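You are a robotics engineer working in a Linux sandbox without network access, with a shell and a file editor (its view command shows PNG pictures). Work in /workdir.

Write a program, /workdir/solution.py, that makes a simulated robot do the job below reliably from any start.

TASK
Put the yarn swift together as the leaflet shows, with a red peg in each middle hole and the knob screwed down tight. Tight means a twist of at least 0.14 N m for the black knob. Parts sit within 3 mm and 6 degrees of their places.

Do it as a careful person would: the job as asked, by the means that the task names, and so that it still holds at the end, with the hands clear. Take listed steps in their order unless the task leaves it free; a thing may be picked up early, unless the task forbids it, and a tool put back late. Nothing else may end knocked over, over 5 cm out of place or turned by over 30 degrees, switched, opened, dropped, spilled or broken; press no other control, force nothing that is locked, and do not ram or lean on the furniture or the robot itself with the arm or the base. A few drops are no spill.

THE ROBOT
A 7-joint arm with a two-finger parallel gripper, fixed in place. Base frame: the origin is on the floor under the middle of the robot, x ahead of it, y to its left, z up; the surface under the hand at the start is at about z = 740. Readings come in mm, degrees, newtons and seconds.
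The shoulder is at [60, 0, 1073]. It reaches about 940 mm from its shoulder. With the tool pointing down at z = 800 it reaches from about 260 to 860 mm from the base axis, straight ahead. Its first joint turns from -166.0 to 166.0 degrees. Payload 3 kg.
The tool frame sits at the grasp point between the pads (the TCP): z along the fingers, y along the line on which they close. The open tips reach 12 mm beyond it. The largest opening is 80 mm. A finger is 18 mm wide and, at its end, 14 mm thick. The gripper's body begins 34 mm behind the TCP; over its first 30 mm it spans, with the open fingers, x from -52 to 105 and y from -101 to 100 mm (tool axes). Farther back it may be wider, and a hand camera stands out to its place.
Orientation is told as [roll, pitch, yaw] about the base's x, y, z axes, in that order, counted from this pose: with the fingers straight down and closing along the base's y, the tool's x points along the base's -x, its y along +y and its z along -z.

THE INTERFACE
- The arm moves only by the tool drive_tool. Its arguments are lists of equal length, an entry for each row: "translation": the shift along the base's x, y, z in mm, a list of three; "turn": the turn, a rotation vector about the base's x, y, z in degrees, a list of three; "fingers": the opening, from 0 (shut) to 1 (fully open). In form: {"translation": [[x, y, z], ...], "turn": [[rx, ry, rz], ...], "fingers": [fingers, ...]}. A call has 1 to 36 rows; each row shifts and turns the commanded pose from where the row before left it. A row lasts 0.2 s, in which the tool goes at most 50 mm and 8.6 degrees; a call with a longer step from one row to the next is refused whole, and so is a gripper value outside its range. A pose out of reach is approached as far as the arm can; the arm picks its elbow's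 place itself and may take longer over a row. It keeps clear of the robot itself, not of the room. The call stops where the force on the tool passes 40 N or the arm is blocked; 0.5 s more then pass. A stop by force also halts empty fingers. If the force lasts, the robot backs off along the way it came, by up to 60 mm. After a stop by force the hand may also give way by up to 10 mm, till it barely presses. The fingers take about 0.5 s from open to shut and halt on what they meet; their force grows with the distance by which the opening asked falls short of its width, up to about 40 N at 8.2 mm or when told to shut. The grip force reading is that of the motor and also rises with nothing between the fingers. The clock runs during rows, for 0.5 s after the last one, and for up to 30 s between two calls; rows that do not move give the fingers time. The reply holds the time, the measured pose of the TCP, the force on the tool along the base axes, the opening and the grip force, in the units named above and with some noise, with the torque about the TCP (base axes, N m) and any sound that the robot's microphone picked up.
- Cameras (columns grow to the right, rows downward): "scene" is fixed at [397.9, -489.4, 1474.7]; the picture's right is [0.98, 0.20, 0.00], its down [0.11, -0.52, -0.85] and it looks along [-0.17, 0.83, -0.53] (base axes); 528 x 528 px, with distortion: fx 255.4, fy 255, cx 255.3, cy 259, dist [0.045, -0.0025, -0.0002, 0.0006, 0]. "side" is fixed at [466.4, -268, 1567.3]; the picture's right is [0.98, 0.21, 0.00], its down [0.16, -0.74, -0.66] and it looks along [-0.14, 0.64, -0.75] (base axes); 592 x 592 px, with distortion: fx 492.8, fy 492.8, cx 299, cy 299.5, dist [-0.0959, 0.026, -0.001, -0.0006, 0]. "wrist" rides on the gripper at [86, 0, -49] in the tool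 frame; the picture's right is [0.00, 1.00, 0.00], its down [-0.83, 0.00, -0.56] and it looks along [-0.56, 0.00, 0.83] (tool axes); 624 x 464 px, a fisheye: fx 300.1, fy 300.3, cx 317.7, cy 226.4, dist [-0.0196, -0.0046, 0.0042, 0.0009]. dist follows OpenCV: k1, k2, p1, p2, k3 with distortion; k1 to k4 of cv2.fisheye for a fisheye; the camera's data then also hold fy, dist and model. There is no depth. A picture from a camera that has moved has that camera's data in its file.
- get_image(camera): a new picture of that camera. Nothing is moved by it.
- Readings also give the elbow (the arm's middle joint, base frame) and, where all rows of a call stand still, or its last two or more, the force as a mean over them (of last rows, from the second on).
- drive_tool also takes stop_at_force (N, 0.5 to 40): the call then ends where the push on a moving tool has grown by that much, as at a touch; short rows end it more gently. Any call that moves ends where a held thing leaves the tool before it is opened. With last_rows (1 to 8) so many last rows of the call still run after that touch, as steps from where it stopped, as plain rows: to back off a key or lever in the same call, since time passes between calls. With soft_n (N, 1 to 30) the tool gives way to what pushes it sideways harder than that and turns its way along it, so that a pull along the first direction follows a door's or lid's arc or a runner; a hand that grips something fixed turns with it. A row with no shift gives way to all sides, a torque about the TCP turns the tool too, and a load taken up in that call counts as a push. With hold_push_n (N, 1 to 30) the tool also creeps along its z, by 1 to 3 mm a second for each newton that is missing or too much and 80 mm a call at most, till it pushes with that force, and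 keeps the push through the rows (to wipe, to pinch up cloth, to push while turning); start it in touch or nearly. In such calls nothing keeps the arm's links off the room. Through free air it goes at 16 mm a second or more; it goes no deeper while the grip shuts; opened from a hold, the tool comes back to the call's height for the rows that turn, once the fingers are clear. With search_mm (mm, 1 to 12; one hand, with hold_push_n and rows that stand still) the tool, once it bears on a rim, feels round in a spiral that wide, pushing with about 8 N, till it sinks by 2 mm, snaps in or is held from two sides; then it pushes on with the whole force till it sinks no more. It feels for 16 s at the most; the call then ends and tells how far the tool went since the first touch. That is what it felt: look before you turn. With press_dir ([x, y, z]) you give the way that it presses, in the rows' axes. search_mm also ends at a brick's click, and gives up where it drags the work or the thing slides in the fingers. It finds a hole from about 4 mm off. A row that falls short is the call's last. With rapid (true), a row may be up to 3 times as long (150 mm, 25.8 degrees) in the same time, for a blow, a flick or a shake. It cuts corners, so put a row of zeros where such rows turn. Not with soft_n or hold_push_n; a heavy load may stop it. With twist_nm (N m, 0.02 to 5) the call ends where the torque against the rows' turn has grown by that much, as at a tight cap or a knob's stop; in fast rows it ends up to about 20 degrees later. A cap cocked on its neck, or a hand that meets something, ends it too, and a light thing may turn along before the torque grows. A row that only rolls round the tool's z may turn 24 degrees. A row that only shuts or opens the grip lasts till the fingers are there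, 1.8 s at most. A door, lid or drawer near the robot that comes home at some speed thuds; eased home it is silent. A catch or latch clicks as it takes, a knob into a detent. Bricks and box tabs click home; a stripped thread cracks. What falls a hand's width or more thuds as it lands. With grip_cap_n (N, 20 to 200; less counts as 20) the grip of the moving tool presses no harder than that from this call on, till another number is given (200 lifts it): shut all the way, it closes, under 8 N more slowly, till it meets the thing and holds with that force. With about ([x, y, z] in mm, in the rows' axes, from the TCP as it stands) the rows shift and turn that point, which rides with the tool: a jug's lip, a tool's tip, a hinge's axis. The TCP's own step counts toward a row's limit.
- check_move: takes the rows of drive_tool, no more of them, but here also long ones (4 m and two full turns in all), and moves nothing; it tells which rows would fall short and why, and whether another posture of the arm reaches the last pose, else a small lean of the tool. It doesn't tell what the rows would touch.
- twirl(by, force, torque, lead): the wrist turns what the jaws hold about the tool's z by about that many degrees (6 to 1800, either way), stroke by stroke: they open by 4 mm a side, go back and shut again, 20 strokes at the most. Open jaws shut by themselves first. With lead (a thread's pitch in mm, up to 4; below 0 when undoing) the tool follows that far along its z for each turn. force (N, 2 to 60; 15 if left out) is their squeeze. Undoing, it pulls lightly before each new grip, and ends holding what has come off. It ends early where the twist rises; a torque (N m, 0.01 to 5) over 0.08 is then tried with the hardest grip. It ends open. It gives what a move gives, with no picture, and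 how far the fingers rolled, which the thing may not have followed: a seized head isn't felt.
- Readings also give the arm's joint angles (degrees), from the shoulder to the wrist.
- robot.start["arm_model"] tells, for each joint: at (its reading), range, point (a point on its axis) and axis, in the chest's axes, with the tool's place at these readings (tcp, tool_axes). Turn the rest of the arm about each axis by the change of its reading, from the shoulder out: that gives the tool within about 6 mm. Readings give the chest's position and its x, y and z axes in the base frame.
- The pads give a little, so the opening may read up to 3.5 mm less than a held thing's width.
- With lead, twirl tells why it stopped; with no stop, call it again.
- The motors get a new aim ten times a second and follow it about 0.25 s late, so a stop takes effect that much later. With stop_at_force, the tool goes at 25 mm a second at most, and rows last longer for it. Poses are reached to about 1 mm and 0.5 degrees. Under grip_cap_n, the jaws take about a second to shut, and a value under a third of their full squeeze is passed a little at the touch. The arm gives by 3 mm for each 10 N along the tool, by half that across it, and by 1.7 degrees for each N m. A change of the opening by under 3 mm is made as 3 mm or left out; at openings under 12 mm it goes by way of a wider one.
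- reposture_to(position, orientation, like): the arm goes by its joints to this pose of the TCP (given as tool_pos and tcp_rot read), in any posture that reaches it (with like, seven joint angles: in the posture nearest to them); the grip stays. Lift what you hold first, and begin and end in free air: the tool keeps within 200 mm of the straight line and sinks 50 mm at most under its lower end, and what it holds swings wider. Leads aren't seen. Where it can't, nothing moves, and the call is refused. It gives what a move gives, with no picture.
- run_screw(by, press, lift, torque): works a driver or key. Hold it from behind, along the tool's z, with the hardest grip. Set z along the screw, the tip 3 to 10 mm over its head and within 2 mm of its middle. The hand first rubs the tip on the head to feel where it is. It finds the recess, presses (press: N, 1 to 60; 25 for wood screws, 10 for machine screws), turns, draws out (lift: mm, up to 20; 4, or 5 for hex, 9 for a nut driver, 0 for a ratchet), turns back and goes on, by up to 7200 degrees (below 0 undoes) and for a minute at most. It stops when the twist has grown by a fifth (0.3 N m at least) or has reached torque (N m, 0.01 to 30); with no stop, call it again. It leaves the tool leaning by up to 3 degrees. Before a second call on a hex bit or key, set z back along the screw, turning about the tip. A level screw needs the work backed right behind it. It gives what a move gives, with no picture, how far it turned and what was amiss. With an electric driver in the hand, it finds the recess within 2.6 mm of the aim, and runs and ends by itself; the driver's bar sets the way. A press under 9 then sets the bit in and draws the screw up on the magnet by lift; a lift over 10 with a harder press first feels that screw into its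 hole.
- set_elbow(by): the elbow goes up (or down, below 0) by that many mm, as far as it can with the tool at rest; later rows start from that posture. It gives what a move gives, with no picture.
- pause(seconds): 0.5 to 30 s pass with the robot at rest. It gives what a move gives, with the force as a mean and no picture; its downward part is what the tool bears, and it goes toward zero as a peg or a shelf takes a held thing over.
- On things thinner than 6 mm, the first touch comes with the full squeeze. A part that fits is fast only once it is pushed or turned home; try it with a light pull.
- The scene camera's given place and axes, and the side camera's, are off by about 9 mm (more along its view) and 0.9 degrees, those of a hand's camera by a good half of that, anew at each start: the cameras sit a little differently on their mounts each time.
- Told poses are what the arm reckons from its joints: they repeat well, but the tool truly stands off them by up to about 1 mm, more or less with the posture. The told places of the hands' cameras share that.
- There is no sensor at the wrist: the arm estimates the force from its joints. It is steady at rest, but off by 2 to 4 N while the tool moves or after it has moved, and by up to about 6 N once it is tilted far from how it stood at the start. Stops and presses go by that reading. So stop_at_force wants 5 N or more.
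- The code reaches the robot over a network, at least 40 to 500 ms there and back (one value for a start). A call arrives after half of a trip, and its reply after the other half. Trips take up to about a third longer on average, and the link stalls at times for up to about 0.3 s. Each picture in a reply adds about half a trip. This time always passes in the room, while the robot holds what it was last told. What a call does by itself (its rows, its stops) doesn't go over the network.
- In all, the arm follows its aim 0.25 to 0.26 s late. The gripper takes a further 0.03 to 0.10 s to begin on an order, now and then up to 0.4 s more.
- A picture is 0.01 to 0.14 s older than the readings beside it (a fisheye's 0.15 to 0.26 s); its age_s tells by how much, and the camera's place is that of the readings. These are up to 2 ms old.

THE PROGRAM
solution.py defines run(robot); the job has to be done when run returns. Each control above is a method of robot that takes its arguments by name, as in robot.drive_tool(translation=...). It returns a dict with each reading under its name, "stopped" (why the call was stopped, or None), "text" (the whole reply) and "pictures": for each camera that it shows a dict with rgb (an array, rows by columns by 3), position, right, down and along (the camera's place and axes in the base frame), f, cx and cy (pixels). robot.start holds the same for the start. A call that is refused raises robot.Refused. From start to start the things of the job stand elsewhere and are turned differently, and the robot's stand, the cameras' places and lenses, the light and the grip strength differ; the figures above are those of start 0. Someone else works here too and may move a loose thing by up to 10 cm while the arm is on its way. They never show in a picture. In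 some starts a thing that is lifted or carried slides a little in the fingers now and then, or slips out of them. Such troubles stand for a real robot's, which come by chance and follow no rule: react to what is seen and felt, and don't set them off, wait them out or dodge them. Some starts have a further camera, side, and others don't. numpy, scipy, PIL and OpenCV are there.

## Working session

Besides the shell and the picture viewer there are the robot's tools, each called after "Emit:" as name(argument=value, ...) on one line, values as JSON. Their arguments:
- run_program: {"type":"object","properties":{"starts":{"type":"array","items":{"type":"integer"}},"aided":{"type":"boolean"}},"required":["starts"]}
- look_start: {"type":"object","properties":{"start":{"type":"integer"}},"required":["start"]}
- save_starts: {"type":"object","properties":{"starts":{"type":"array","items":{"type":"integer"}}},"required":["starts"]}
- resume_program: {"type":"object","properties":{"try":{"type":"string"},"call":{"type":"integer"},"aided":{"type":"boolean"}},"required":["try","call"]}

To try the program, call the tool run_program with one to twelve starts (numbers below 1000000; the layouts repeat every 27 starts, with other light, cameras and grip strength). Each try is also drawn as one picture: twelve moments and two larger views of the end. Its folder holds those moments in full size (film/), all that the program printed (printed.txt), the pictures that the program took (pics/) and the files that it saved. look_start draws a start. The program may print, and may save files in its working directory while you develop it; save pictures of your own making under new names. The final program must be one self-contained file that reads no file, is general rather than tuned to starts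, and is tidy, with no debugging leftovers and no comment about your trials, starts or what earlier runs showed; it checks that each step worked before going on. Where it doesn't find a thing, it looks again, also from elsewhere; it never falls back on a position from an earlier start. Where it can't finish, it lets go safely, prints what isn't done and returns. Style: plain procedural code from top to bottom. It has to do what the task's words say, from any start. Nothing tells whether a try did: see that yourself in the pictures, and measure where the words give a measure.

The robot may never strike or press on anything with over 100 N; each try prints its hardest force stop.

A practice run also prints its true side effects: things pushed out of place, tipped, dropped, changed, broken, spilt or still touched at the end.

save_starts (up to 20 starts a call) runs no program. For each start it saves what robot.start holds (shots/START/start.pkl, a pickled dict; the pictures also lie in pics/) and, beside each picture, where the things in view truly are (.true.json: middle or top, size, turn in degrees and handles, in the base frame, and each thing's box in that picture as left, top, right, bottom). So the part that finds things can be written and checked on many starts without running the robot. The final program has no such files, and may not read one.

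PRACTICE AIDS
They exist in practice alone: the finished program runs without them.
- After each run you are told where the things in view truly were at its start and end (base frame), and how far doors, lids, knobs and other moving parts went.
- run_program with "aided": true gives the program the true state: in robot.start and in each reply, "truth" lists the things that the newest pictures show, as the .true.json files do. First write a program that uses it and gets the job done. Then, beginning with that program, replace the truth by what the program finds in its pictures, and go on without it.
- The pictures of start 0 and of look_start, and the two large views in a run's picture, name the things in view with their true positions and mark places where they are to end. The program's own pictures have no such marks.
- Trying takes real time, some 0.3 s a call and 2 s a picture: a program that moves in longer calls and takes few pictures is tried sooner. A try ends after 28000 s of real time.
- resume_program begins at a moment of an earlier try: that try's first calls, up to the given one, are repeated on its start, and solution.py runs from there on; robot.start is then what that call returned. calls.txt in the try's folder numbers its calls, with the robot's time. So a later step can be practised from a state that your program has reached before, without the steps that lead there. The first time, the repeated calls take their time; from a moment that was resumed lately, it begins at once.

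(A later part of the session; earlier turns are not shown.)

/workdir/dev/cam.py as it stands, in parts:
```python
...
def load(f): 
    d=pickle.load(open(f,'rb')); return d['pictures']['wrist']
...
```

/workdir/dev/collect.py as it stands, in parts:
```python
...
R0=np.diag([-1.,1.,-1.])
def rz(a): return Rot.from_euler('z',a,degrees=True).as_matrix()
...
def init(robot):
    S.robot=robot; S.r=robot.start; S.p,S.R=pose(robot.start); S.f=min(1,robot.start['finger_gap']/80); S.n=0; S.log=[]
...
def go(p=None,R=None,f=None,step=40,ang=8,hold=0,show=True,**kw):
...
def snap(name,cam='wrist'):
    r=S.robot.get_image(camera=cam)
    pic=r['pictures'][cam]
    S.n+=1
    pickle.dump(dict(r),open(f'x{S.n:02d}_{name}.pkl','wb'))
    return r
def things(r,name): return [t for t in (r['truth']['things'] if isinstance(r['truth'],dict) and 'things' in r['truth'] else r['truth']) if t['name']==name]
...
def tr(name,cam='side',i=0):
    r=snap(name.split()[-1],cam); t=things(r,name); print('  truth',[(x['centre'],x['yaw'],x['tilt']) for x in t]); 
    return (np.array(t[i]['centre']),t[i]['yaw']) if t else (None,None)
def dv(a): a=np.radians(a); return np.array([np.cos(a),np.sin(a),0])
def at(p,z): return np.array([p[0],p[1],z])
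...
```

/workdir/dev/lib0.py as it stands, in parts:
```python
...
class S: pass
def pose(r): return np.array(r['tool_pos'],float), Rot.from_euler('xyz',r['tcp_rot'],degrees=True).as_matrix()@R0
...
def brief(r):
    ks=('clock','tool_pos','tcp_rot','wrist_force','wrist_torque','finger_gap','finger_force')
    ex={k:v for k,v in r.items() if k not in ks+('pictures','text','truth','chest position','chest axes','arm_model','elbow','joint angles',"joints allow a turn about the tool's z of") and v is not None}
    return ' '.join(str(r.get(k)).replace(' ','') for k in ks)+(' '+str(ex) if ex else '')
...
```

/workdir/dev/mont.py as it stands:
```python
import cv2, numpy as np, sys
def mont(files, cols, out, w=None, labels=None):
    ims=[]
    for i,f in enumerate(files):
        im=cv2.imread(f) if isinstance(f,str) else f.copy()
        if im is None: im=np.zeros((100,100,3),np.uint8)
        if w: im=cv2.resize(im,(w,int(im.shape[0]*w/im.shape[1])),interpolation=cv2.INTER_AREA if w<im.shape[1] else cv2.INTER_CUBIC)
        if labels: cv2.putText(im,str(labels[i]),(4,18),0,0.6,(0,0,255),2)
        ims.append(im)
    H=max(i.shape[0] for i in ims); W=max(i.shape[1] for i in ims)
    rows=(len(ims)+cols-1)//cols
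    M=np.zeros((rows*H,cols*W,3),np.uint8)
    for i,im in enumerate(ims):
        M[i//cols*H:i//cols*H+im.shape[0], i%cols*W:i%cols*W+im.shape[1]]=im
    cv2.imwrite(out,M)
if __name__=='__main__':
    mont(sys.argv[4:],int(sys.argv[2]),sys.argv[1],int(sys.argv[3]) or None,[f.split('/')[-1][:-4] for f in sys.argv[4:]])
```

Emit:
run_program(starts=[36,37,38,39,40,41,42,43,44], aided=true)

```text
start 36: the program ran to its end; ended at 45 s after 37 calls; force stops 0; side effects: none; picture: runs/009_start36/film.png
truly, at the start (base frame, mm): swift foot middle [649.0, 348.0, 781.0], turned -165.0 degrees; brass collar middle [342.0, 510.0, 747.0], turned 62.0 degrees; dark lower arm middle [327.0, 407.0, 750.0], turned 131.0 degrees; pale upper arm middle [602.0, 38.0, 750.0], turned -41.0 degrees; red peg middle [775.0, 129.0, 799.0], turned -22.0 degrees; red peg middle [821.0, 110.0, 799.0], turned -22.0 degrees; red peg middle [868.0, 91.0, 799.0], turned -22.0 degrees; red peg middle [914.0, 73.0, 799.0], turned -22.0 degrees; black knob middle [410.0, 538.0, 755.0], turned 139.0 degrees
truly, at the end (base frame, mm): swift foot middle [649.0, 348.0, 781.0], turned -165.0 degrees; brass collar middle [342.0, 510.0, 747.0], turned 62.0 degrees; dark lower arm middle [327.0, 407.0, 750.0], turned 131.0 degrees; pale upper arm middle [602.0, 38.0, 750.0], turned -41.0 degrees; red peg middle [775.0, 129.0, 799.0], turned -22.0 degrees; red peg middle [821.0, 110.0, 799.0], turned -22.0 degrees; red peg middle [868.0, 91.0, 799.0], turned -22.0 degrees; red peg middle [914.0, 73.0, 799.0], turned -22.0 degrees; black knob middle [410.0, 538.0, 755.0], turned 139.0 degrees; leaflet middle [740.0, 614.0, 873.0], turned -46.0 degrees

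start 37: the program ran to its end; ended at 48 s after 37 calls; force stops 0; side effects: none; picture: runs/009_start37/film.png
truly, at the start (base frame, mm): swift foot middle [652.0, 365.0, 781.0], turned -98.0 degrees; brass collar middle [400.0, 488.0, 747.0], turned 90.0 degrees; dark lower arm middle [479.0, 409.0, 750.0], turned -134.0 degrees; pale upper arm middle [708.0, 35.0, 750.0], turned 133.0 degrees; red peg middle [759.0, 239.0, 799.0], turned -38.0 degrees; red peg middle [798.0, 208.0, 799.0], turned -38.0 degrees; red peg middle [838.0, 178.0, 799.0], turned -38.0 degrees; red peg middle [877.0, 147.0, 799.0], turned -38.0 degrees; black knob middle [435.0, 257.0, 755.0], turned -53.0 degrees
truly, at the end (base frame, mm): swift foot middle [652.0, 365.0, 781.0], turned -98.0 degrees; brass collar middle [400.0, 488.0, 747.0], turned 90.0 degrees; dark lower arm middle [479.0, 409.0, 750.0], turned -134.0 degrees; pale upper arm middle [708.0, 35.0, 750.0], turned 133.0 degrees; red peg middle [759.0, 239.0, 799.0], turned -38.0 degrees; red peg middle [798.0, 208.0, 799.0], turned -38.0 degrees; red peg middle [838.0, 178.0, 799.0], turned -38.0 degrees; red peg middle [877.0, 147.0, 799.0], turned -38.0 degrees; black knob middle [435.0, 257.0, 755.0], turned -53.0 degrees

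start 38: the program ran to its end; ended at 51 s after 37 calls; force stops 0; side effects: none; picture: runs/009_start38/film.png
truly, at the start (base frame, mm): swift foot middle [578.0, 573.0, 781.0], turned -76.0 degrees; brass collar middle [177.0, 760.0, 747.0], turned 17.0 degrees; dark lower arm middle [272.0, 545.0, 750.0], turned 134.0 degrees; pale upper arm middle [663.0, 138.0, 750.0], turned 156.0 degrees; red peg middle [713.0, 364.0, 799.0], turned -12.0 degrees; red peg middle [762.0, 354.0, 799.0], turned -12.0 degrees; red peg middle [811.0, 343.0, 799.0], turned -12.0 degrees; red peg middle [860.0, 333.0, 799.0], turned -12.0 degrees; black knob middle [357.0, 615.0, 755.0], turned -168.0 degrees
truly, at the end (base frame, mm): swift foot middle [640.0, 562.0, 781.0], turned -76.0 degrees; brass collar middle [177.0, 760.0, 747.0], turned 17.0 degrees; dark lower arm middle [272.0, 545.0, 750.0], turned 134.0 degrees; pale upper arm middle [663.0, 138.0, 750.0], turned 156.0 degrees; red peg middle [713.0, 364.0, 799.0], turned -12.0 degrees; red peg middle [762.0, 354.0, 799.0], turned -12.0 degrees; red peg middle [811.0, 343.0, 799.0], turned -12.0 degrees; red peg middle [860.0, 333.0, 799.0], turned -12.0 degrees; black knob middle [357.0, 615.0, 755.0], turned -168.0 degrees

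start 39: the program ran to its end; ended at 44 s after 37 calls; force stops 0; side effects: none; picture: runs/009_start39/film.png
truly, at the start (base frame, mm): swift foot middle [498.0, 523.0, 781.0], turned 115.0 degrees; brass collar middle [249.0, 411.0, 747.0], turned -16.0 degrees; dark lower arm middle [255.0, 488.0, 750.0], turned -44.0 degrees; pale upper arm middle [652.0, 172.0, 750.0], turned 108.0 degrees; red peg middle [691.0, 412.0, 799.0], turned -58.0 degrees; red peg middle [718.0, 370.0, 799.0], turned -58.0 degrees; red peg middle [745.0, 328.0, 799.0], turned -58.0 degrees; red peg middle [771.0, 286.0, 799.0], turned -58.0 degrees; black knob middle [315.0, 522.0, 755.0], turned -147.0 degrees
truly, at the end (base frame, mm): swift foot middle [498.0, 523.0, 781.0], turned 115.0 degrees; brass collar middle [249.0, 411.0, 747.0], turned -16.0 degrees; dark lower arm middle [255.0, 488.0, 750.0], turned -44.0 degrees; pale upper arm middle [652.0, 172.0, 750.0], turned 108.0 degrees; red peg middle [691.0, 412.0, 799.0], turned -58.0 degrees; red peg middle [718.0, 370.0, 799.0], turned -58.0 degrees; red peg middle [745.0, 328.0, 799.0], turned -58.0 degrees; red peg middle [771.0, 286.0, 799.0], turned -58.0 degrees; black knob middle [315.0, 522.0, 755.0], turned -147.0 degrees; leaflet middle [746.0, 630.0, 873.0], turned -41.0 degrees

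start 40: the program ran to its end; ended at 53 s after 37 calls; force stops 0; side effects: none; picture: runs/009_start40/film.png
truly, at the start (base frame, mm): swift foot middle [622.0, -102.0, 781.0], turned -30.0 degrees; brass collar middle [578.0, 34.0, 747.0], turned 79.0 degrees; dark lower arm middle [446.0, 14.0, 750.0], turned -88.0 degrees; pale upper arm middle [475.0, -546.0, 750.0], turned -113.0 degrees; red peg middle [620.0, -428.0, 799.0], turned -83.0 degrees; red peg middle [627.0, -478.0, 799.0], turned -83.0 degrees; red peg middle [633.0, -527.0, 799.0], turned -83.0 degrees; red peg middle [639.0, -577.0, 799.0], turned -83.0 degrees; black knob middle [381.0, 82.0, 755.0], turned 161.0 degrees
truly, at the end (base frame, mm): swift foot middle [622.0, -102.0, 781.0], turned -30.0 degrees; brass collar middle [578.0, 34.0, 747.0], turned 79.0 degrees; dark lower arm middle [446.0, 14.0, 750.0], turned -88.0 degrees; pale upper arm middle [475.0, -546.0, 750.0], turned -113.0 degrees; red peg middle [620.0, -428.0, 799.0], turned -83.0 degrees; red peg middle [627.0, -478.0, 799.0], turned -83.0 degrees; red peg middle [633.0, -527.0, 799.0], turned -83.0 degrees; red peg middle [639.0, -577.0, 799.0], turned -83.0 degrees; black knob middle [381.0, 82.0, 755.0], turned 161.0 degrees; leaflet middle [844.0, -62.0, 873.0], turned -90.0 degrees

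start 41: the program ran to its end; ended at 51 s after 37 calls; force stops 0; side effects: none; picture: runs/009_start41/film.png
truly, at the start (base frame, mm): swift foot middle [397.0, 487.0, 781.0], turned -137.0 degrees; brass collar middle [496.0, 424.0, 747.0], turned 144.0 degrees; dark lower arm middle [162.0, 445.0, 750.0], turned -39.0 degrees; pale upper arm middle [569.0, 128.0, 750.0], turned -45.0 degrees; red peg middle [626.0, 263.0, 799.0], turned -16.0 degrees; red peg middle [674.0, 249.0, 799.0], turned -16.0 degrees; red peg middle [722.0, 235.0, 799.0], turned -16.0 degrees; red peg middle [770.0, 221.0, 799.0], turned -16.0 degrees; black knob middle [373.0, 661.0, 755.0], turned -115.0 degrees; peg block middle [698.0, 242.0, 749.0], turned -16.0 degrees
truly, at the end (base frame, mm): swift foot middle [397.0, 487.0, 781.0], turned -137.0 degrees; brass collar middle [496.0, 424.0, 747.0], turned 144.0 degrees; dark lower arm middle [162.0, 445.0, 750.0], turned -39.0 degrees; pale upper arm middle [569.0, 128.0, 750.0], turned -45.0 degrees; red peg middle [626.0, 263.0, 799.0], turned -16.0 degrees; red peg middle [674.0, 249.0, 799.0], turned -16.0 degrees; red peg middle [722.0, 235.0, 799.0], turned -16.0 degrees; red peg middle [770.0, 221.0, 799.0], turned -16.0 degrees; black knob middle [373.0, 661.0, 755.0], turned -115.0 degrees; leaflet middle [727.0, 528.0, 873.0], turned -43.0 degrees

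start 42: the program ran to its end; ended at 50 s after 37 calls; force stops 0; side effects: none; picture: runs/009_start42/film.png
truly, at the start (base frame, mm): swift foot middle [422.0, 412.0, 781.0], turned 133.0 degrees; brass collar middle [198.0, 522.0, 747.0], turned 6.0 degrees; dark lower arm middle [233.0, 721.0, 750.0], turned -151.0 degrees; pale upper arm middle [512.0, 153.0, 750.0], turned 136.0 degrees; red peg middle [692.0, 389.0, 799.0], turned -73.0 degrees; red peg middle [707.0, 342.0, 799.0], turned -73.0 degrees; red peg middle [722.0, 294.0, 799.0], turned -73.0 degrees; red peg middle [737.0, 246.0, 799.0], turned -73.0 degrees; black knob middle [509.0, 629.0, 755.0], turned -50.0 degrees
truly, at the end (base frame, mm): swift foot middle [422.0, 412.0, 781.0], turned 133.0 degrees; brass collar middle [198.0, 522.0, 747.0], turned 6.0 degrees; dark lower arm middle [233.0, 721.0, 750.0], turned -151.0 degrees; pale upper arm middle [512.0, 153.0, 750.0], turned 136.0 degrees; red peg middle [692.0, 389.0, 799.0], turned -73.0 degrees; red peg middle [707.0, 342.0, 799.0], turned -73.0 degrees; red peg middle [722.0, 294.0, 799.0], turned -73.0 degrees; red peg middle [737.0, 246.0, 799.0], turned -73.0 degrees; black knob middle [509.0, 629.0, 755.0], turned -50.0 degrees; leaflet middle [684.0, 659.0, 873.0], turned -47.0 degrees

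start 43: the program ran to its end; ended at 54 s after 37 calls; force stops 0; side effects: none; picture: runs/009_start43/film.png
truly, at the start (base frame, mm): swift foot middle [657.0, 332.0, 781.0], turned -15.0 degrees; brass collar middle [343.0, 417.0, 747.0], turned -140.0 degrees; dark lower arm middle [296.0, 582.0, 750.0], turned 135.0 degrees; pale upper arm middle [561.0, 123.0, 750.0], turned 134.0 degrees; red peg middle [694.0, 139.0, 799.0], turned -33.0 degrees; red peg middle [736.0, 112.0, 799.0], turned -33.0 degrees; red peg middle [778.0, 85.0, 799.0], turned -33.0 degrees; red peg middle [820.0, 58.0, 799.0], turned -33.0 degrees; black knob middle [495.0, 642.0, 755.0], turned -174.0 degrees; peg block middle [757.0, 98.0, 749.0], turned -33.0 degrees
truly, at the end (base frame, mm): swift foot middle [657.0, 332.0, 781.0], turned -15.0 degrees; brass collar middle [343.0, 417.0, 747.0], turned -140.0 degrees; dark lower arm middle [296.0, 582.0, 750.0], turned 135.0 degrees; pale upper arm middle [561.0, 123.0, 750.0], turned 134.0 degrees; red peg middle [694.0, 139.0, 799.0], turned -33.0 degrees; red peg middle [736.0, 112.0, 799.0], turned -33.0 degrees; red peg middle [778.0, 85.0, 799.0], turned -33.0 degrees; red peg middle [820.0, 58.0, 799.0], turned -33.0 degrees; black knob middle [495.0, 642.0, 755.0], turned -174.0 degrees; leaflet middle [831.0, 469.0, 873.0], turned -44.0 degrees

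start 44: the program ran to its end; ended at 45 s after 37 calls; force stops 0; side effects: none; picture: runs/009_start44/film.png
truly, at the start (base frame, mm): swift foot middle [504.0, 328.0, 781.0], turned 149.0 degrees; brass collar middle [355.0, 427.0, 747.0], turned 169.0 degrees; dark lower arm middle [264.0, 325.0, 750.0], turned -48.0 degrees; pale upper arm middle [639.0, 190.0, 750.0], turned -136.0 degrees; red peg middle [648.0, 69.0, 799.0], turned -26.0 degrees; red peg middle [693.0, 47.0, 799.0], turned -26.0 degrees; red peg middle [738.0, 25.0, 799.0], turned -26.0 degrees; red peg middle [783.0, 3.0, 799.0], turned -26.0 degrees; black knob middle [464.0, 580.0, 755.0], turned 82.0 degrees
truly, at the end (base frame, mm): swift foot middle [504.0, 328.0, 781.0], turned 149.0 degrees; brass collar middle [355.0, 427.0, 747.0], turned 169.0 degrees; dark lower arm middle [264.0, 325.0, 750.0], turned -48.0 degrees; pale upper arm middle [639.0, 190.0, 750.0], turned -136.0 degrees; red peg middle [648.0, 69.0, 799.0], turned -26.0 degrees; red peg middle [693.0, 47.0, 799.0], turned -26.0 degrees; red peg middle [738.0, 25.0, 799.0], turned -26.0 degrees; red peg middle [783.0, 3.0, 799.0], turned -26.0 degrees; black knob middle [464.0, 580.0, 755.0], turned 82.0 degrees; leaflet middle [769.0, 568.0, 873.0], turned -44.0 degrees
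```

Emit:
run_program(starts=[45,46,47,48,49,50,51,52,53], aided=true)

```text
start 45: the program ran to its end; ended at 56 s after 37 calls; force stops 0; side effects: none; picture: runs/010_start45/film.png
truly, at the start (base frame, mm): swift foot middle [629.0, 570.0, 781.0], turned 4.0 degrees; brass collar middle [307.0, 770.0, 747.0], turned -29.0 degrees; dark lower arm middle [260.0, 584.0, 750.0], turned -39.0 degrees; pale upper arm middle [580.0, 251.0, 750.0], turned -50.0 degrees; red peg middle [640.0, 323.0, 799.0], turned -35.0 degrees; red peg middle [681.0, 294.0, 799.0], turned -35.0 degrees; red peg middle [722.0, 266.0, 799.0], turned -35.0 degrees; red peg middle [763.0, 237.0, 799.0], turned -35.0 degrees; black knob middle [372.0, 722.0, 755.0], turned 82.0 degrees; peg block middle [701.0, 280.0, 749.0], turned -35.0 degrees
truly, at the end (base frame, mm): swift foot middle [629.0, 570.0, 781.0], turned 4.0 degrees; brass collar middle [307.0, 770.0, 747.0], turned -29.0 degrees; dark lower arm middle [260.0, 584.0, 750.0], turned -39.0 degrees; pale upper arm middle [580.0, 251.0, 750.0], turned -50.0 degrees; red peg middle [640.0, 323.0, 799.0], turned -35.0 degrees; red peg middle [681.0, 294.0, 799.0], turned -35.0 degrees; red peg middle [722.0, 266.0, 799.0], turned -35.0 degrees; red peg middle [763.0, 237.0, 799.0], turned -35.0 degrees; black knob middle [372.0, 722.0, 755.0], turned 82.0 degrees

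start 46: the program ran to its end; ended at 46 s after 37 calls; force stops 0; side effects: none; picture: runs/010_start46/film.png
truly, at the start (base frame, mm): swift foot middle [486.0, 464.0, 781.0], turned 59.0 degrees; brass collar middle [127.0, 731.0, 747.0], turned -16.0 degrees; dark lower arm middle [315.0, 393.0, 750.0], turned 126.0 degrees; pale upper arm middle [577.0, 54.0, 750.0], turned -57.0 degrees; red peg middle [713.0, 217.0, 799.0], turned -66.0 degrees; red peg middle [733.0, 171.0, 799.0], turned -66.0 degrees; red peg middle [753.0, 125.0, 799.0], turned -66.0 degrees; red peg middle [773.0, 79.0, 799.0], turned -66.0 degrees; black knob middle [189.0, 624.0, 755.0], turned -124.0 degrees; peg block middle [743.0, 148.0, 749.0], turned -66.0 degrees
truly, at the end (base frame, mm): swift foot middle [486.0, 464.0, 781.0], turned 59.0 degrees; brass collar middle [127.0, 731.0, 747.0], turned -16.0 degrees; dark lower arm middle [315.0, 393.0, 750.0], turned 126.0 degrees; pale upper arm middle [577.0, 54.0, 750.0], turned -57.0 degrees; red peg middle [713.0, 217.0, 799.0], turned -66.0 degrees; red peg middle [733.0, 171.0, 799.0], turned -66.0 degrees; red peg middle [753.0, 125.0, 799.0], turned -66.0 degrees; red peg middle [773.0, 79.0, 799.0], turned -66.0 degrees; black knob middle [189.0, 624.0, 755.0], turned -124.0 degrees; leaflet middle [736.0, 592.0, 873.0], turned -43.0 degrees

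start 47: the program ran to its end; ended at 53 s after 37 calls; force stops 0; side effects: none; picture: runs/010_start47/film.png
truly, at the start (base frame, mm): swift foot middle [537.0, 513.0, 781.0], turned -8.0 degrees; brass collar middle [359.0, 578.0, 747.0], turned -109.0 degrees; dark lower arm middle [384.0, 822.0, 750.0], turned 42.0 degrees; pale upper arm middle [736.0, 340.0, 750.0], turned -125.0 degrees; red peg middle [758.0, 210.0, 799.0], turned -39.0 degrees; red peg middle [797.0, 178.0, 799.0], turned -39.0 degrees; red peg middle [835.0, 146.0, 799.0], turned -39.0 degrees; red peg middle [874.0, 114.0, 799.0], turned -39.0 degrees; black knob middle [257.0, 559.0, 755.0], turned 106.0 degrees
truly, at the end (base frame, mm): swift foot middle [537.0, 513.0, 781.0], turned -8.0 degrees; brass collar middle [359.0, 578.0, 747.0], turned -109.0 degrees; dark lower arm middle [384.0, 822.0, 750.0], turned 42.0 degrees; pale upper arm middle [736.0, 340.0, 750.0], turned -125.0 degrees; red peg middle [758.0, 210.0, 799.0], turned -39.0 degrees; red peg middle [797.0, 178.0, 799.0], turned -39.0 degrees; red peg middle [835.0, 146.0, 799.0], turned -39.0 degrees; red peg middle [874.0, 114.0, 799.0], turned -39.0 degrees; black knob middle [257.0, 559.0, 755.0], turned 106.0 degrees

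start 48: the program ran to its end; ended at 55 s after 37 calls; force stops 0; side effects: none; picture: runs/010_start48/film.png
truly, at the start (base frame, mm): swift foot middle [606.0, 513.0, 781.0], turned -164.0 degrees; brass collar middle [439.0, 553.0, 747.0], turned -8.0 degrees; dark lower arm middle [333.0, 504.0, 750.0], turned -38.0 degrees; pale upper arm middle [651.0, 203.0, 750.0], turned -34.0 degrees; red peg middle [690.0, 348.0, 799.0], turned -45.0 degrees; red peg middle [725.0, 312.0, 799.0], turned -45.0 degrees; red peg middle [760.0, 277.0, 799.0], turned -45.0 degrees; red peg middle [796.0, 241.0, 799.0], turned -45.0 degrees; black knob middle [338.0, 830.0, 755.0], turned -73.0 degrees
truly, at the end (base frame, mm): swift foot middle [606.0, 513.0, 781.0], turned -164.0 degrees; brass collar middle [439.0, 553.0, 747.0], turned -8.0 degrees; dark lower arm middle [333.0, 504.0, 750.0], turned -38.0 degrees; pale upper arm middle [651.0, 203.0, 750.0], turned -34.0 degrees; red peg middle [690.0, 348.0, 799.0], turned -45.0 degrees; red peg middle [725.0, 312.0, 799.0], turned -45.0 degrees; red peg middle [760.0, 277.0, 799.0], turned -45.0 degrees; red peg middle [796.0, 241.0, 799.0], turned -45.0 degrees; black knob middle [338.0, 830.0, 755.0], turned -73.0 degrees

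start 49: the program ran to its end; ended at 47 s after 37 calls; force stops 0; side effects: none; picture: runs/010_start49/film.png
truly, at the start (base frame, mm): swift foot middle [631.0, 522.0, 781.0], turned -97.0 degrees; brass collar middle [549.0, 386.0, 747.0], turned 75.0 degrees; dark lower arm middle [196.0, 592.0, 750.0], turned 142.0 degrees; pale upper arm middle [716.0, 157.0, 750.0], turned 130.0 degrees; red peg middle [755.0, 319.0, 799.0], turned -39.0 degrees; red peg middle [795.0, 288.0, 799.0], turned -39.0 degrees; red peg middle [834.0, 256.0, 799.0], turned -39.0 degrees; red peg middle [873.0, 225.0, 799.0], turned -39.0 degrees; black knob middle [251.0, 671.0, 755.0], turned 21.0 degrees
truly, at the end (base frame, mm): swift foot middle [631.0, 522.0, 781.0], turned -97.0 degrees; brass collar middle [549.0, 386.0, 747.0], turned 75.0 degrees; dark lower arm middle [196.0, 592.0, 750.0], turned 142.0 degrees; pale upper arm middle [716.0, 157.0, 750.0], turned 130.0 degrees; red peg middle [755.0, 319.0, 799.0], turned -39.0 degrees; red peg middle [795.0, 288.0, 799.0], turned -39.0 degrees; red peg middle [834.0, 256.0, 799.0], turned -39.0 degrees; red peg middle [873.0, 225.0, 799.0], turned -39.0 degrees; black knob middle [251.0, 671.0, 755.0], turned 21.0 degrees

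start 50: the program ran to its end; ended at 49 s after 37 calls; force stops 0; side effects: none; picture: runs/010_start50/film.png
truly, at the start (base frame, mm): swift foot middle [319.0, 496.0, 781.0], turned 46.0 degrees; brass collar middle [387.0, 615.0, 747.0], turned -74.0 degrees; dark lower arm middle [423.0, 418.0, 750.0], turned -131.0 degrees; pale upper arm middle [513.0, 125.0, 750.0], turned 151.0 degrees; red peg middle [651.0, 255.0, 799.0], turned -31.0 degrees; red peg middle [694.0, 229.0, 799.0], turned -31.0 degrees; red peg middle [737.0, 203.0, 799.0], turned -31.0 degrees; red peg middle [780.0, 177.0, 799.0], turned -31.0 degrees; black knob middle [350.0, 699.0, 755.0], turned -142.0 degrees
truly, at the end (base frame, mm): swift foot middle [319.0, 496.0, 781.0], turned 46.0 degrees; brass collar middle [387.0, 615.0, 747.0], turned -74.0 degrees; dark lower arm middle [423.0, 418.0, 750.0], turned -131.0 degrees; pale upper arm middle [513.0, 125.0, 750.0], turned 151.0 degrees; red peg middle [651.0, 255.0, 799.0], turned -31.0 degrees; red peg middle [694.0, 229.0, 799.0], turned -31.0 degrees; red peg middle [737.0, 203.0, 799.0], turned -31.0 degrees; red peg middle [780.0, 177.0, 799.0], turned -31.0 degrees; black knob middle [350.0, 699.0, 755.0], turned -142.0 degrees

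start 51: the program ran to its end; ended at 44 s after 37 calls; force stops 0; side effects: none; picture: runs/010_start51/film.png
truly, at the start (base frame, mm): swift foot middle [677.0, 437.0, 781.0], turned -160.0 degrees; brass collar middle [458.0, 533.0, 747.0], turned -77.0 degrees; dark lower arm middle [279.0, 465.0, 750.0], turned -44.0 degrees; pale upper arm middle [590.0, 131.0, 750.0], turned -50.0 degrees; red peg middle [752.0, 291.0, 799.0], turned -50.0 degrees; red peg middle [784.0, 252.0, 799.0], turned -50.0 degrees; red peg middle [816.0, 214.0, 799.0], turned -50.0 degrees; red peg middle [847.0, 175.0, 799.0], turned -50.0 degrees; black knob middle [419.0, 613.0, 755.0], turned -154.0 degrees; peg block middle [800.0, 233.0, 749.0], turned -50.0 degrees
truly, at the end (base frame, mm): swift foot middle [677.0, 437.0, 781.0], turned -160.0 degrees; brass collar middle [458.0, 533.0, 747.0], turned -77.0 degrees; dark lower arm middle [279.0, 465.0, 750.0], turned -44.0 degrees; pale upper arm middle [590.0, 131.0, 750.0], turned -50.0 degrees; red peg middle [752.0, 291.0, 799.0], turned -50.0 degrees; red peg middle [784.0, 252.0, 799.0], turned -50.0 degrees; red peg middle [816.0, 214.0, 799.0], turned -50.0 degrees; red peg middle [847.0, 175.0, 799.0], turned -50.0 degrees; black knob middle [419.0, 613.0, 755.0], turned -154.0 degrees

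start 52: the program ran to its end; ended at 45 s after 37 calls; force stops 0; side effects: none; picture: runs/010_start52/film.png
truly, at the start (base frame, mm): swift foot middle [666.0, 386.0, 781.0], turned -122.0 degrees; brass collar middle [480.0, 636.0, 747.0], turned -41.0 degrees; dark lower arm middle [361.0, 399.0, 750.0], turned -36.0 degrees; pale upper arm middle [660.0, 86.0, 750.0], turned 137.0 degrees; red peg middle [708.0, 213.0, 799.0], turned -47.0 degrees; red peg middle [742.0, 177.0, 799.0], turned -47.0 degrees; red peg middle [776.0, 140.0, 799.0], turned -47.0 degrees; red peg middle [810.0, 103.0, 799.0], turned -47.0 degrees; black knob middle [501.0, 507.0, 755.0], turned -129.0 degrees; peg block middle [759.0, 158.0, 749.0], turned -47.0 degrees
truly, at the end (base frame, mm): swift foot middle [666.0, 386.0, 781.0], turned -122.0 degrees; brass collar middle [480.0, 636.0, 747.0], turned -41.0 degrees; dark lower arm middle [361.0, 399.0, 750.0], turned -36.0 degrees; pale upper arm middle [660.0, 86.0, 750.0], turned 137.0 degrees; red peg middle [708.0, 213.0, 799.0], turned -47.0 degrees; red peg middle [742.0, 177.0, 799.0], turned -47.0 degrees; red peg middle [776.0, 140.0, 799.0], turned -47.0 degrees; red peg middle [810.0, 103.0, 799.0], turned -47.0 degrees; black knob middle [501.0, 507.0, 755.0], turned -129.0 degrees

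start 53: the program ran to its end; ended at 43 s after 37 calls; force stops 0; side effects: none; picture: runs/010_start53/film.png
truly, at the start (base frame, mm): swift foot middle [560.0, 507.0, 781.0], turned 58.0 degrees; brass collar middle [426.0, 636.0, 747.0], turned -170.0 degrees; dark lower arm middle [282.0, 408.0, 750.0], turned -46.0 degrees; pale upper arm middle [622.0, 326.0, 750.0], turned -128.0 degrees; red peg middle [676.0, 233.0, 799.0], turned -80.0 degrees; red peg middle [685.0, 184.0, 799.0], turned -80.0 degrees; red peg middle [693.0, 135.0, 799.0], turned -80.0 degrees; red peg middle [702.0, 86.0, 799.0], turned -80.0 degrees; black knob middle [241.0, 566.0, 755.0], turned -180.0 degrees
truly, at the end (base frame, mm): swift foot middle [560.0, 507.0, 781.0], turned 58.0 degrees; brass collar middle [426.0, 636.0, 747.0], turned -170.0 degrees; dark lower arm middle [282.0, 408.0, 750.0], turned -46.0 degrees; pale upper arm middle [622.0, 326.0, 750.0], turned -128.0 degrees; red peg middle [676.0, 233.0, 799.0], turned -80.0 degrees; red peg middle [685.0, 184.0, 799.0], turned -80.0 degrees; red peg middle [693.0, 135.0, 799.0], turned -80.0 degrees; red peg middle [702.0, 86.0, 799.0], turned -80.0 degrees; black knob middle [241.0, 566.0, 755.0], turned -180.0 degrees
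```

```bash
cd /workdir
cat dev/lib0.py > solution.py; cat >> solution.py <<'E'
def run(robot):
    init(robot)
    c=np.array(things(robot.start,'swift foot')[0]['centre'])
    go(at(c,950),rz(50)@R0,f=0.5,show=False); go(at(c,850),show=False); c,_=tr('swift foot','wrist')
    go(at(c,850),show=False); go(at(c,795),step=10,hold=3); go(f=0,hold=3); go(at(c,810),step=3,hold=4); tr('swift foot','side')
    d=c-dv(50)*130
    go(at(d,810),step=15,hold=3); tr('swift foot','side'); go(at(d,794),step=3,hold=3); go(f=0.5); go(at(d,900),show=False); tr('swift foot','side')
    for a in (0,90): 
        go(at(d,950),rz(50+a)@R0,show=False); snap('a','side')
E
```

```text
(no output)
```

Emit:
run_program(starts=[16], aided=true)

```text
start 16: the program ran to its end; ended at 26 s after 18 calls; force stops 0; side effects: none; picture: runs/011_start16/film.png
truly, at the start (base frame, mm): swift foot middle [656.0, 333.0, 781.0], turned -15.0 degrees; brass collar middle [343.0, 417.0, 747.0], turned -140.0 degrees; dark lower arm middle [296.0, 582.0, 750.0], turned 135.0 degrees; pale upper arm middle [561.0, 123.0, 750.0], turned 134.0 degrees; red peg middle [694.0, 139.0, 799.0], turned -33.0 degrees; red peg middle [736.0, 112.0, 799.0], turned -33.0 degrees; red peg middle [778.0, 85.0, 799.0], turned -33.0 degrees; red peg middle [820.0, 58.0, 799.0], turned -33.0 degrees; black knob middle [495.0, 642.0, 755.0], turned -174.0 degrees
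truly, at the end (base frame, mm): swift foot middle [572.0, 233.0, 781.0], turned -15.0 degrees; brass collar middle [343.0, 417.0, 747.0], turned -140.0 degrees; dark lower arm middle [296.0, 582.0, 750.0], turned 135.0 degrees; pale upper arm middle [561.0, 123.0, 750.0], turned 134.0 degrees; red peg middle [694.0, 139.0, 799.0], turned -33.0 degrees; red peg middle [736.0, 112.0, 799.0], turned -33.0 degrees; red peg middle [778.0, 85.0, 799.0], turned -33.0 degrees; red peg middle [820.0, 58.0, 799.0], turned -33.0 degrees; black knob middle [495.0, 642.0, 755.0], turned -174.0 degrees; peg block middle [757.0, 99.0, 749.0], turned -33.0 degrees; leaflet middle [830.0, 469.0, 873.0], turned -44.0 degrees
  truth [([656.0, 333.0, 781.0], -15.0, 0)]
go [656. 333. 795.] 8.4 [656.8,332.7,794.0] [0.0,-0.1,50.0] [-1.6,-1.3,-0.1] [0.09,-0.19,0.12] 40.1 0.0 {'mean force': [-1.33, -1.07, -0.19]}
go [656. 333. 795.] 10.1 [656.8,332.7,794.0] [0.0,-0.1,50.0] [-1.4,-1.2,-0.2] [0.12,-0.2,0.1] 9.8 22.3 {'mean force': [-1.46, -1.24, -0.11]}
go [656. 333. 810.] 12.6 [656.2,333.0,808.8] [0.0,0.0,50.0] [-0.3,0.6,-18.8] [0.02,0.05,-0.08] 9.8 23.1 {'mean force': [-0.91, -0.16, -19.26]}
  truth [([656.0, 333.0, 795.0], -15.0, 0)]
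go [572.4 233.4 810. ] 15.9 [572.8,232.7,809.3] [0.0,0.0,50.0] [-2.0,1.5,-19.5] [-0.15,-0.14,-0.06] 9.8 22.7 {'mean force': [-2.36, 0.92, -19.17]}
  truth [([573.0, 233.0, 795.0], -15.0, 0)]
go [572.4 233.4 794. ] 18.7 [573.1,233.3,794.4] [0.0,-0.1,50.0] [0.0,1.1,-13.2] [0.14,-0.16,0.1] 9.8 23.4 {'mean force': [-0.86, 0.74, -13.97]}
go [572.4 233.4 794. ] 20.2 [572.9,233.3,794.9] [0.0,0.0,50.0] [-0.8,0.4,0.8] [-0.02,-0.09,0.03] 39.8 0.1 {'mean force': [-2.09, -0.3, -2.48]}
  truth [([572.0, 233.0, 781.0], -15.0, 0)]
```

```bash
cd /workdir; cat dev/lib0.py > solution.py; cat >> solution.py <<'E'
def run(robot):
    S.robot=robot
    r=robot.pause(seconds=0.5)
    S.r=r; S.p,S.R=pose(r); S.f=0.6; S.n=0
    for tq in (0.14,0.2,0.25,0.3,0.4,0.6):
        r=robot.twirl(by=240,force=20,torque=tq,lead=1.25); print(tq,brief(r)[:60],r['stopped'],r.get('fingers rolled'),r.get('strokes'),[k for k in r if 'sound' in k or 'hear' in k])
        print('  ',[(t['name'][:5],t['centre'][2],t['yaw']) for t in snap('a','side')['truth'] if t['name'][:3] in('swi','bla','pal')])
E
grep -n twirl runs/005_start0/calls.txt
```

```text
90:90 157.9 s twirl
93:93 212.1 s twirl
96:96 266.4 s twirl
99:99 283.6 s twirl
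```

Emit:
resume_program(try="005_start0", call=98, aided=true)

```text
start 0: the program ran to its end; ended at 384 s after 13 calls; force stops 0; side effects: none; picture: runs/012_start0/film.png
truly, at the start (base frame, mm): swift foot middle [425.0, 527.0, 781.0], turned -67.0 degrees; brass collar middle [296.0, 423.0, 747.0], turned 20.0 degrees; dark lower arm middle [58.0, 621.0, 750.0], turned -28.0 degrees; pale upper arm middle [465.0, 198.0, 750.0], turned -38.0 degrees; red peg middle [563.0, 327.0, 799.0], turned -7.0 degrees; red peg middle [613.0, 321.0, 799.0], turned -7.0 degrees; red peg middle [662.0, 316.0, 799.0], turned -7.0 degrees; red peg middle [712.0, 310.0, 799.0], turned -7.0 degrees; black knob middle [286.0, 597.0, 755.0], turned -119.0 degrees; peg block middle [638.0, 319.0, 749.0], turned -7.0 degrees
truly, at the end (base frame, mm): swift foot middle [426.0, 550.0, 781.0], turned -72.0 degrees; dark lower arm middle [426.0, 549.0, 798.0], turned -3.0 degrees; pale upper arm middle [426.0, 549.0, 798.0], turned 87.0 degrees; red peg middle [563.0, 327.0, 799.0], turned -7.0 degrees; red peg middle [613.0, 321.0, 799.0], turned -7.0 degrees; red peg middle [662.0, 316.0, 799.0], turned -7.0 degrees; red peg middle [712.0, 310.0, 799.0], turned -7.0 degrees; black knob middle [426.0, 550.0, 825.0], turned 137.0 degrees; leaflet middle [579.0, 729.0, 873.0], turned -46.0 degrees; peg block middle [638.0, 319.0, 749.0], turned -7.0 degrees
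0.14 284.4 [425.7,526.2,843.3] [-0.8,1.2,-66.6] [-0.2,-0.4,0.1] [ the twist at the wrist rose to the torque asked for 82.0 3 []
   [('swift', 781.0, -67.0), ('pale ', 798.0, 90.0), ('black', 825.0, 153.0)]
0.2 305.8 [425.8,525.9,843.8] [0.9,-1.2,107.0] [-0.4,-0.3,0.1] [ the twist at the wrist rose to the torque asked for 1.0 2 []
   [('swift', 781.0, -67.0), ('pale ', 798.0, 90.0), ('black', 825.0, 146.0)]
0.25 318.9 [425.7,526.4,843.9] [0.8,-1.3,99.8] [-0.1,-0.8,-0.5] [ the twist at the wrist rose to the torque asked for 1.0 2 []
   [('swift', 781.0, -67.0), ('pale ', 798.0, 90.0), ('black', 825.0, 141.0)]
0.3 331.9 [425.6,527.1,843.9] [1.0,-1.4,91.9] [-0.8,0.1,0.0] [-0 the twist at the wrist rose to the torque asked for 2.0 2 []
   [('swift', 781.0, -67.0), ('pale ', 798.0, 90.0), ('black', 824.0, 139.0)]
0.4 345.2 [425.6,527.6,844.0] [1.2,-1.6,83.5] [0.1,1.1,-1.0] [-0 the twist at the wrist rose to the torque asked for 1.0 2 []
   [('swift', 781.0, -67.0), ('pale ', 798.0, 90.0), ('black', 824.0, 139.0)]
0.6 383.5 [426.1,523.6,842.1] [1.2,-1.7,84.6] [0.4,-0.4,0.6] [0. the grip shut on nothing 163.0 3 []
   [('swift', 781.0, -72.0), ('pale ', 798.0, 87.0), ('black', 825.0, 137.0)]
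```

```bash
cd /workdir
python3 - <<'E'
import cv2,glob,sys
sys.path.insert(0,'dev')
from mont import mont
fs=sorted(glob.glob('runs/011_start16/pics/*side.png'))[-3:]
ims=[cv2.resize(cv2.imread(f)[60:380,60:380],None,fx=1.8,fy=1.8,interpolation=cv2.INTER_CUBIC) for f in fs]
mont(ims,3,'view/a.png')
E
```

```text
(no output)
```

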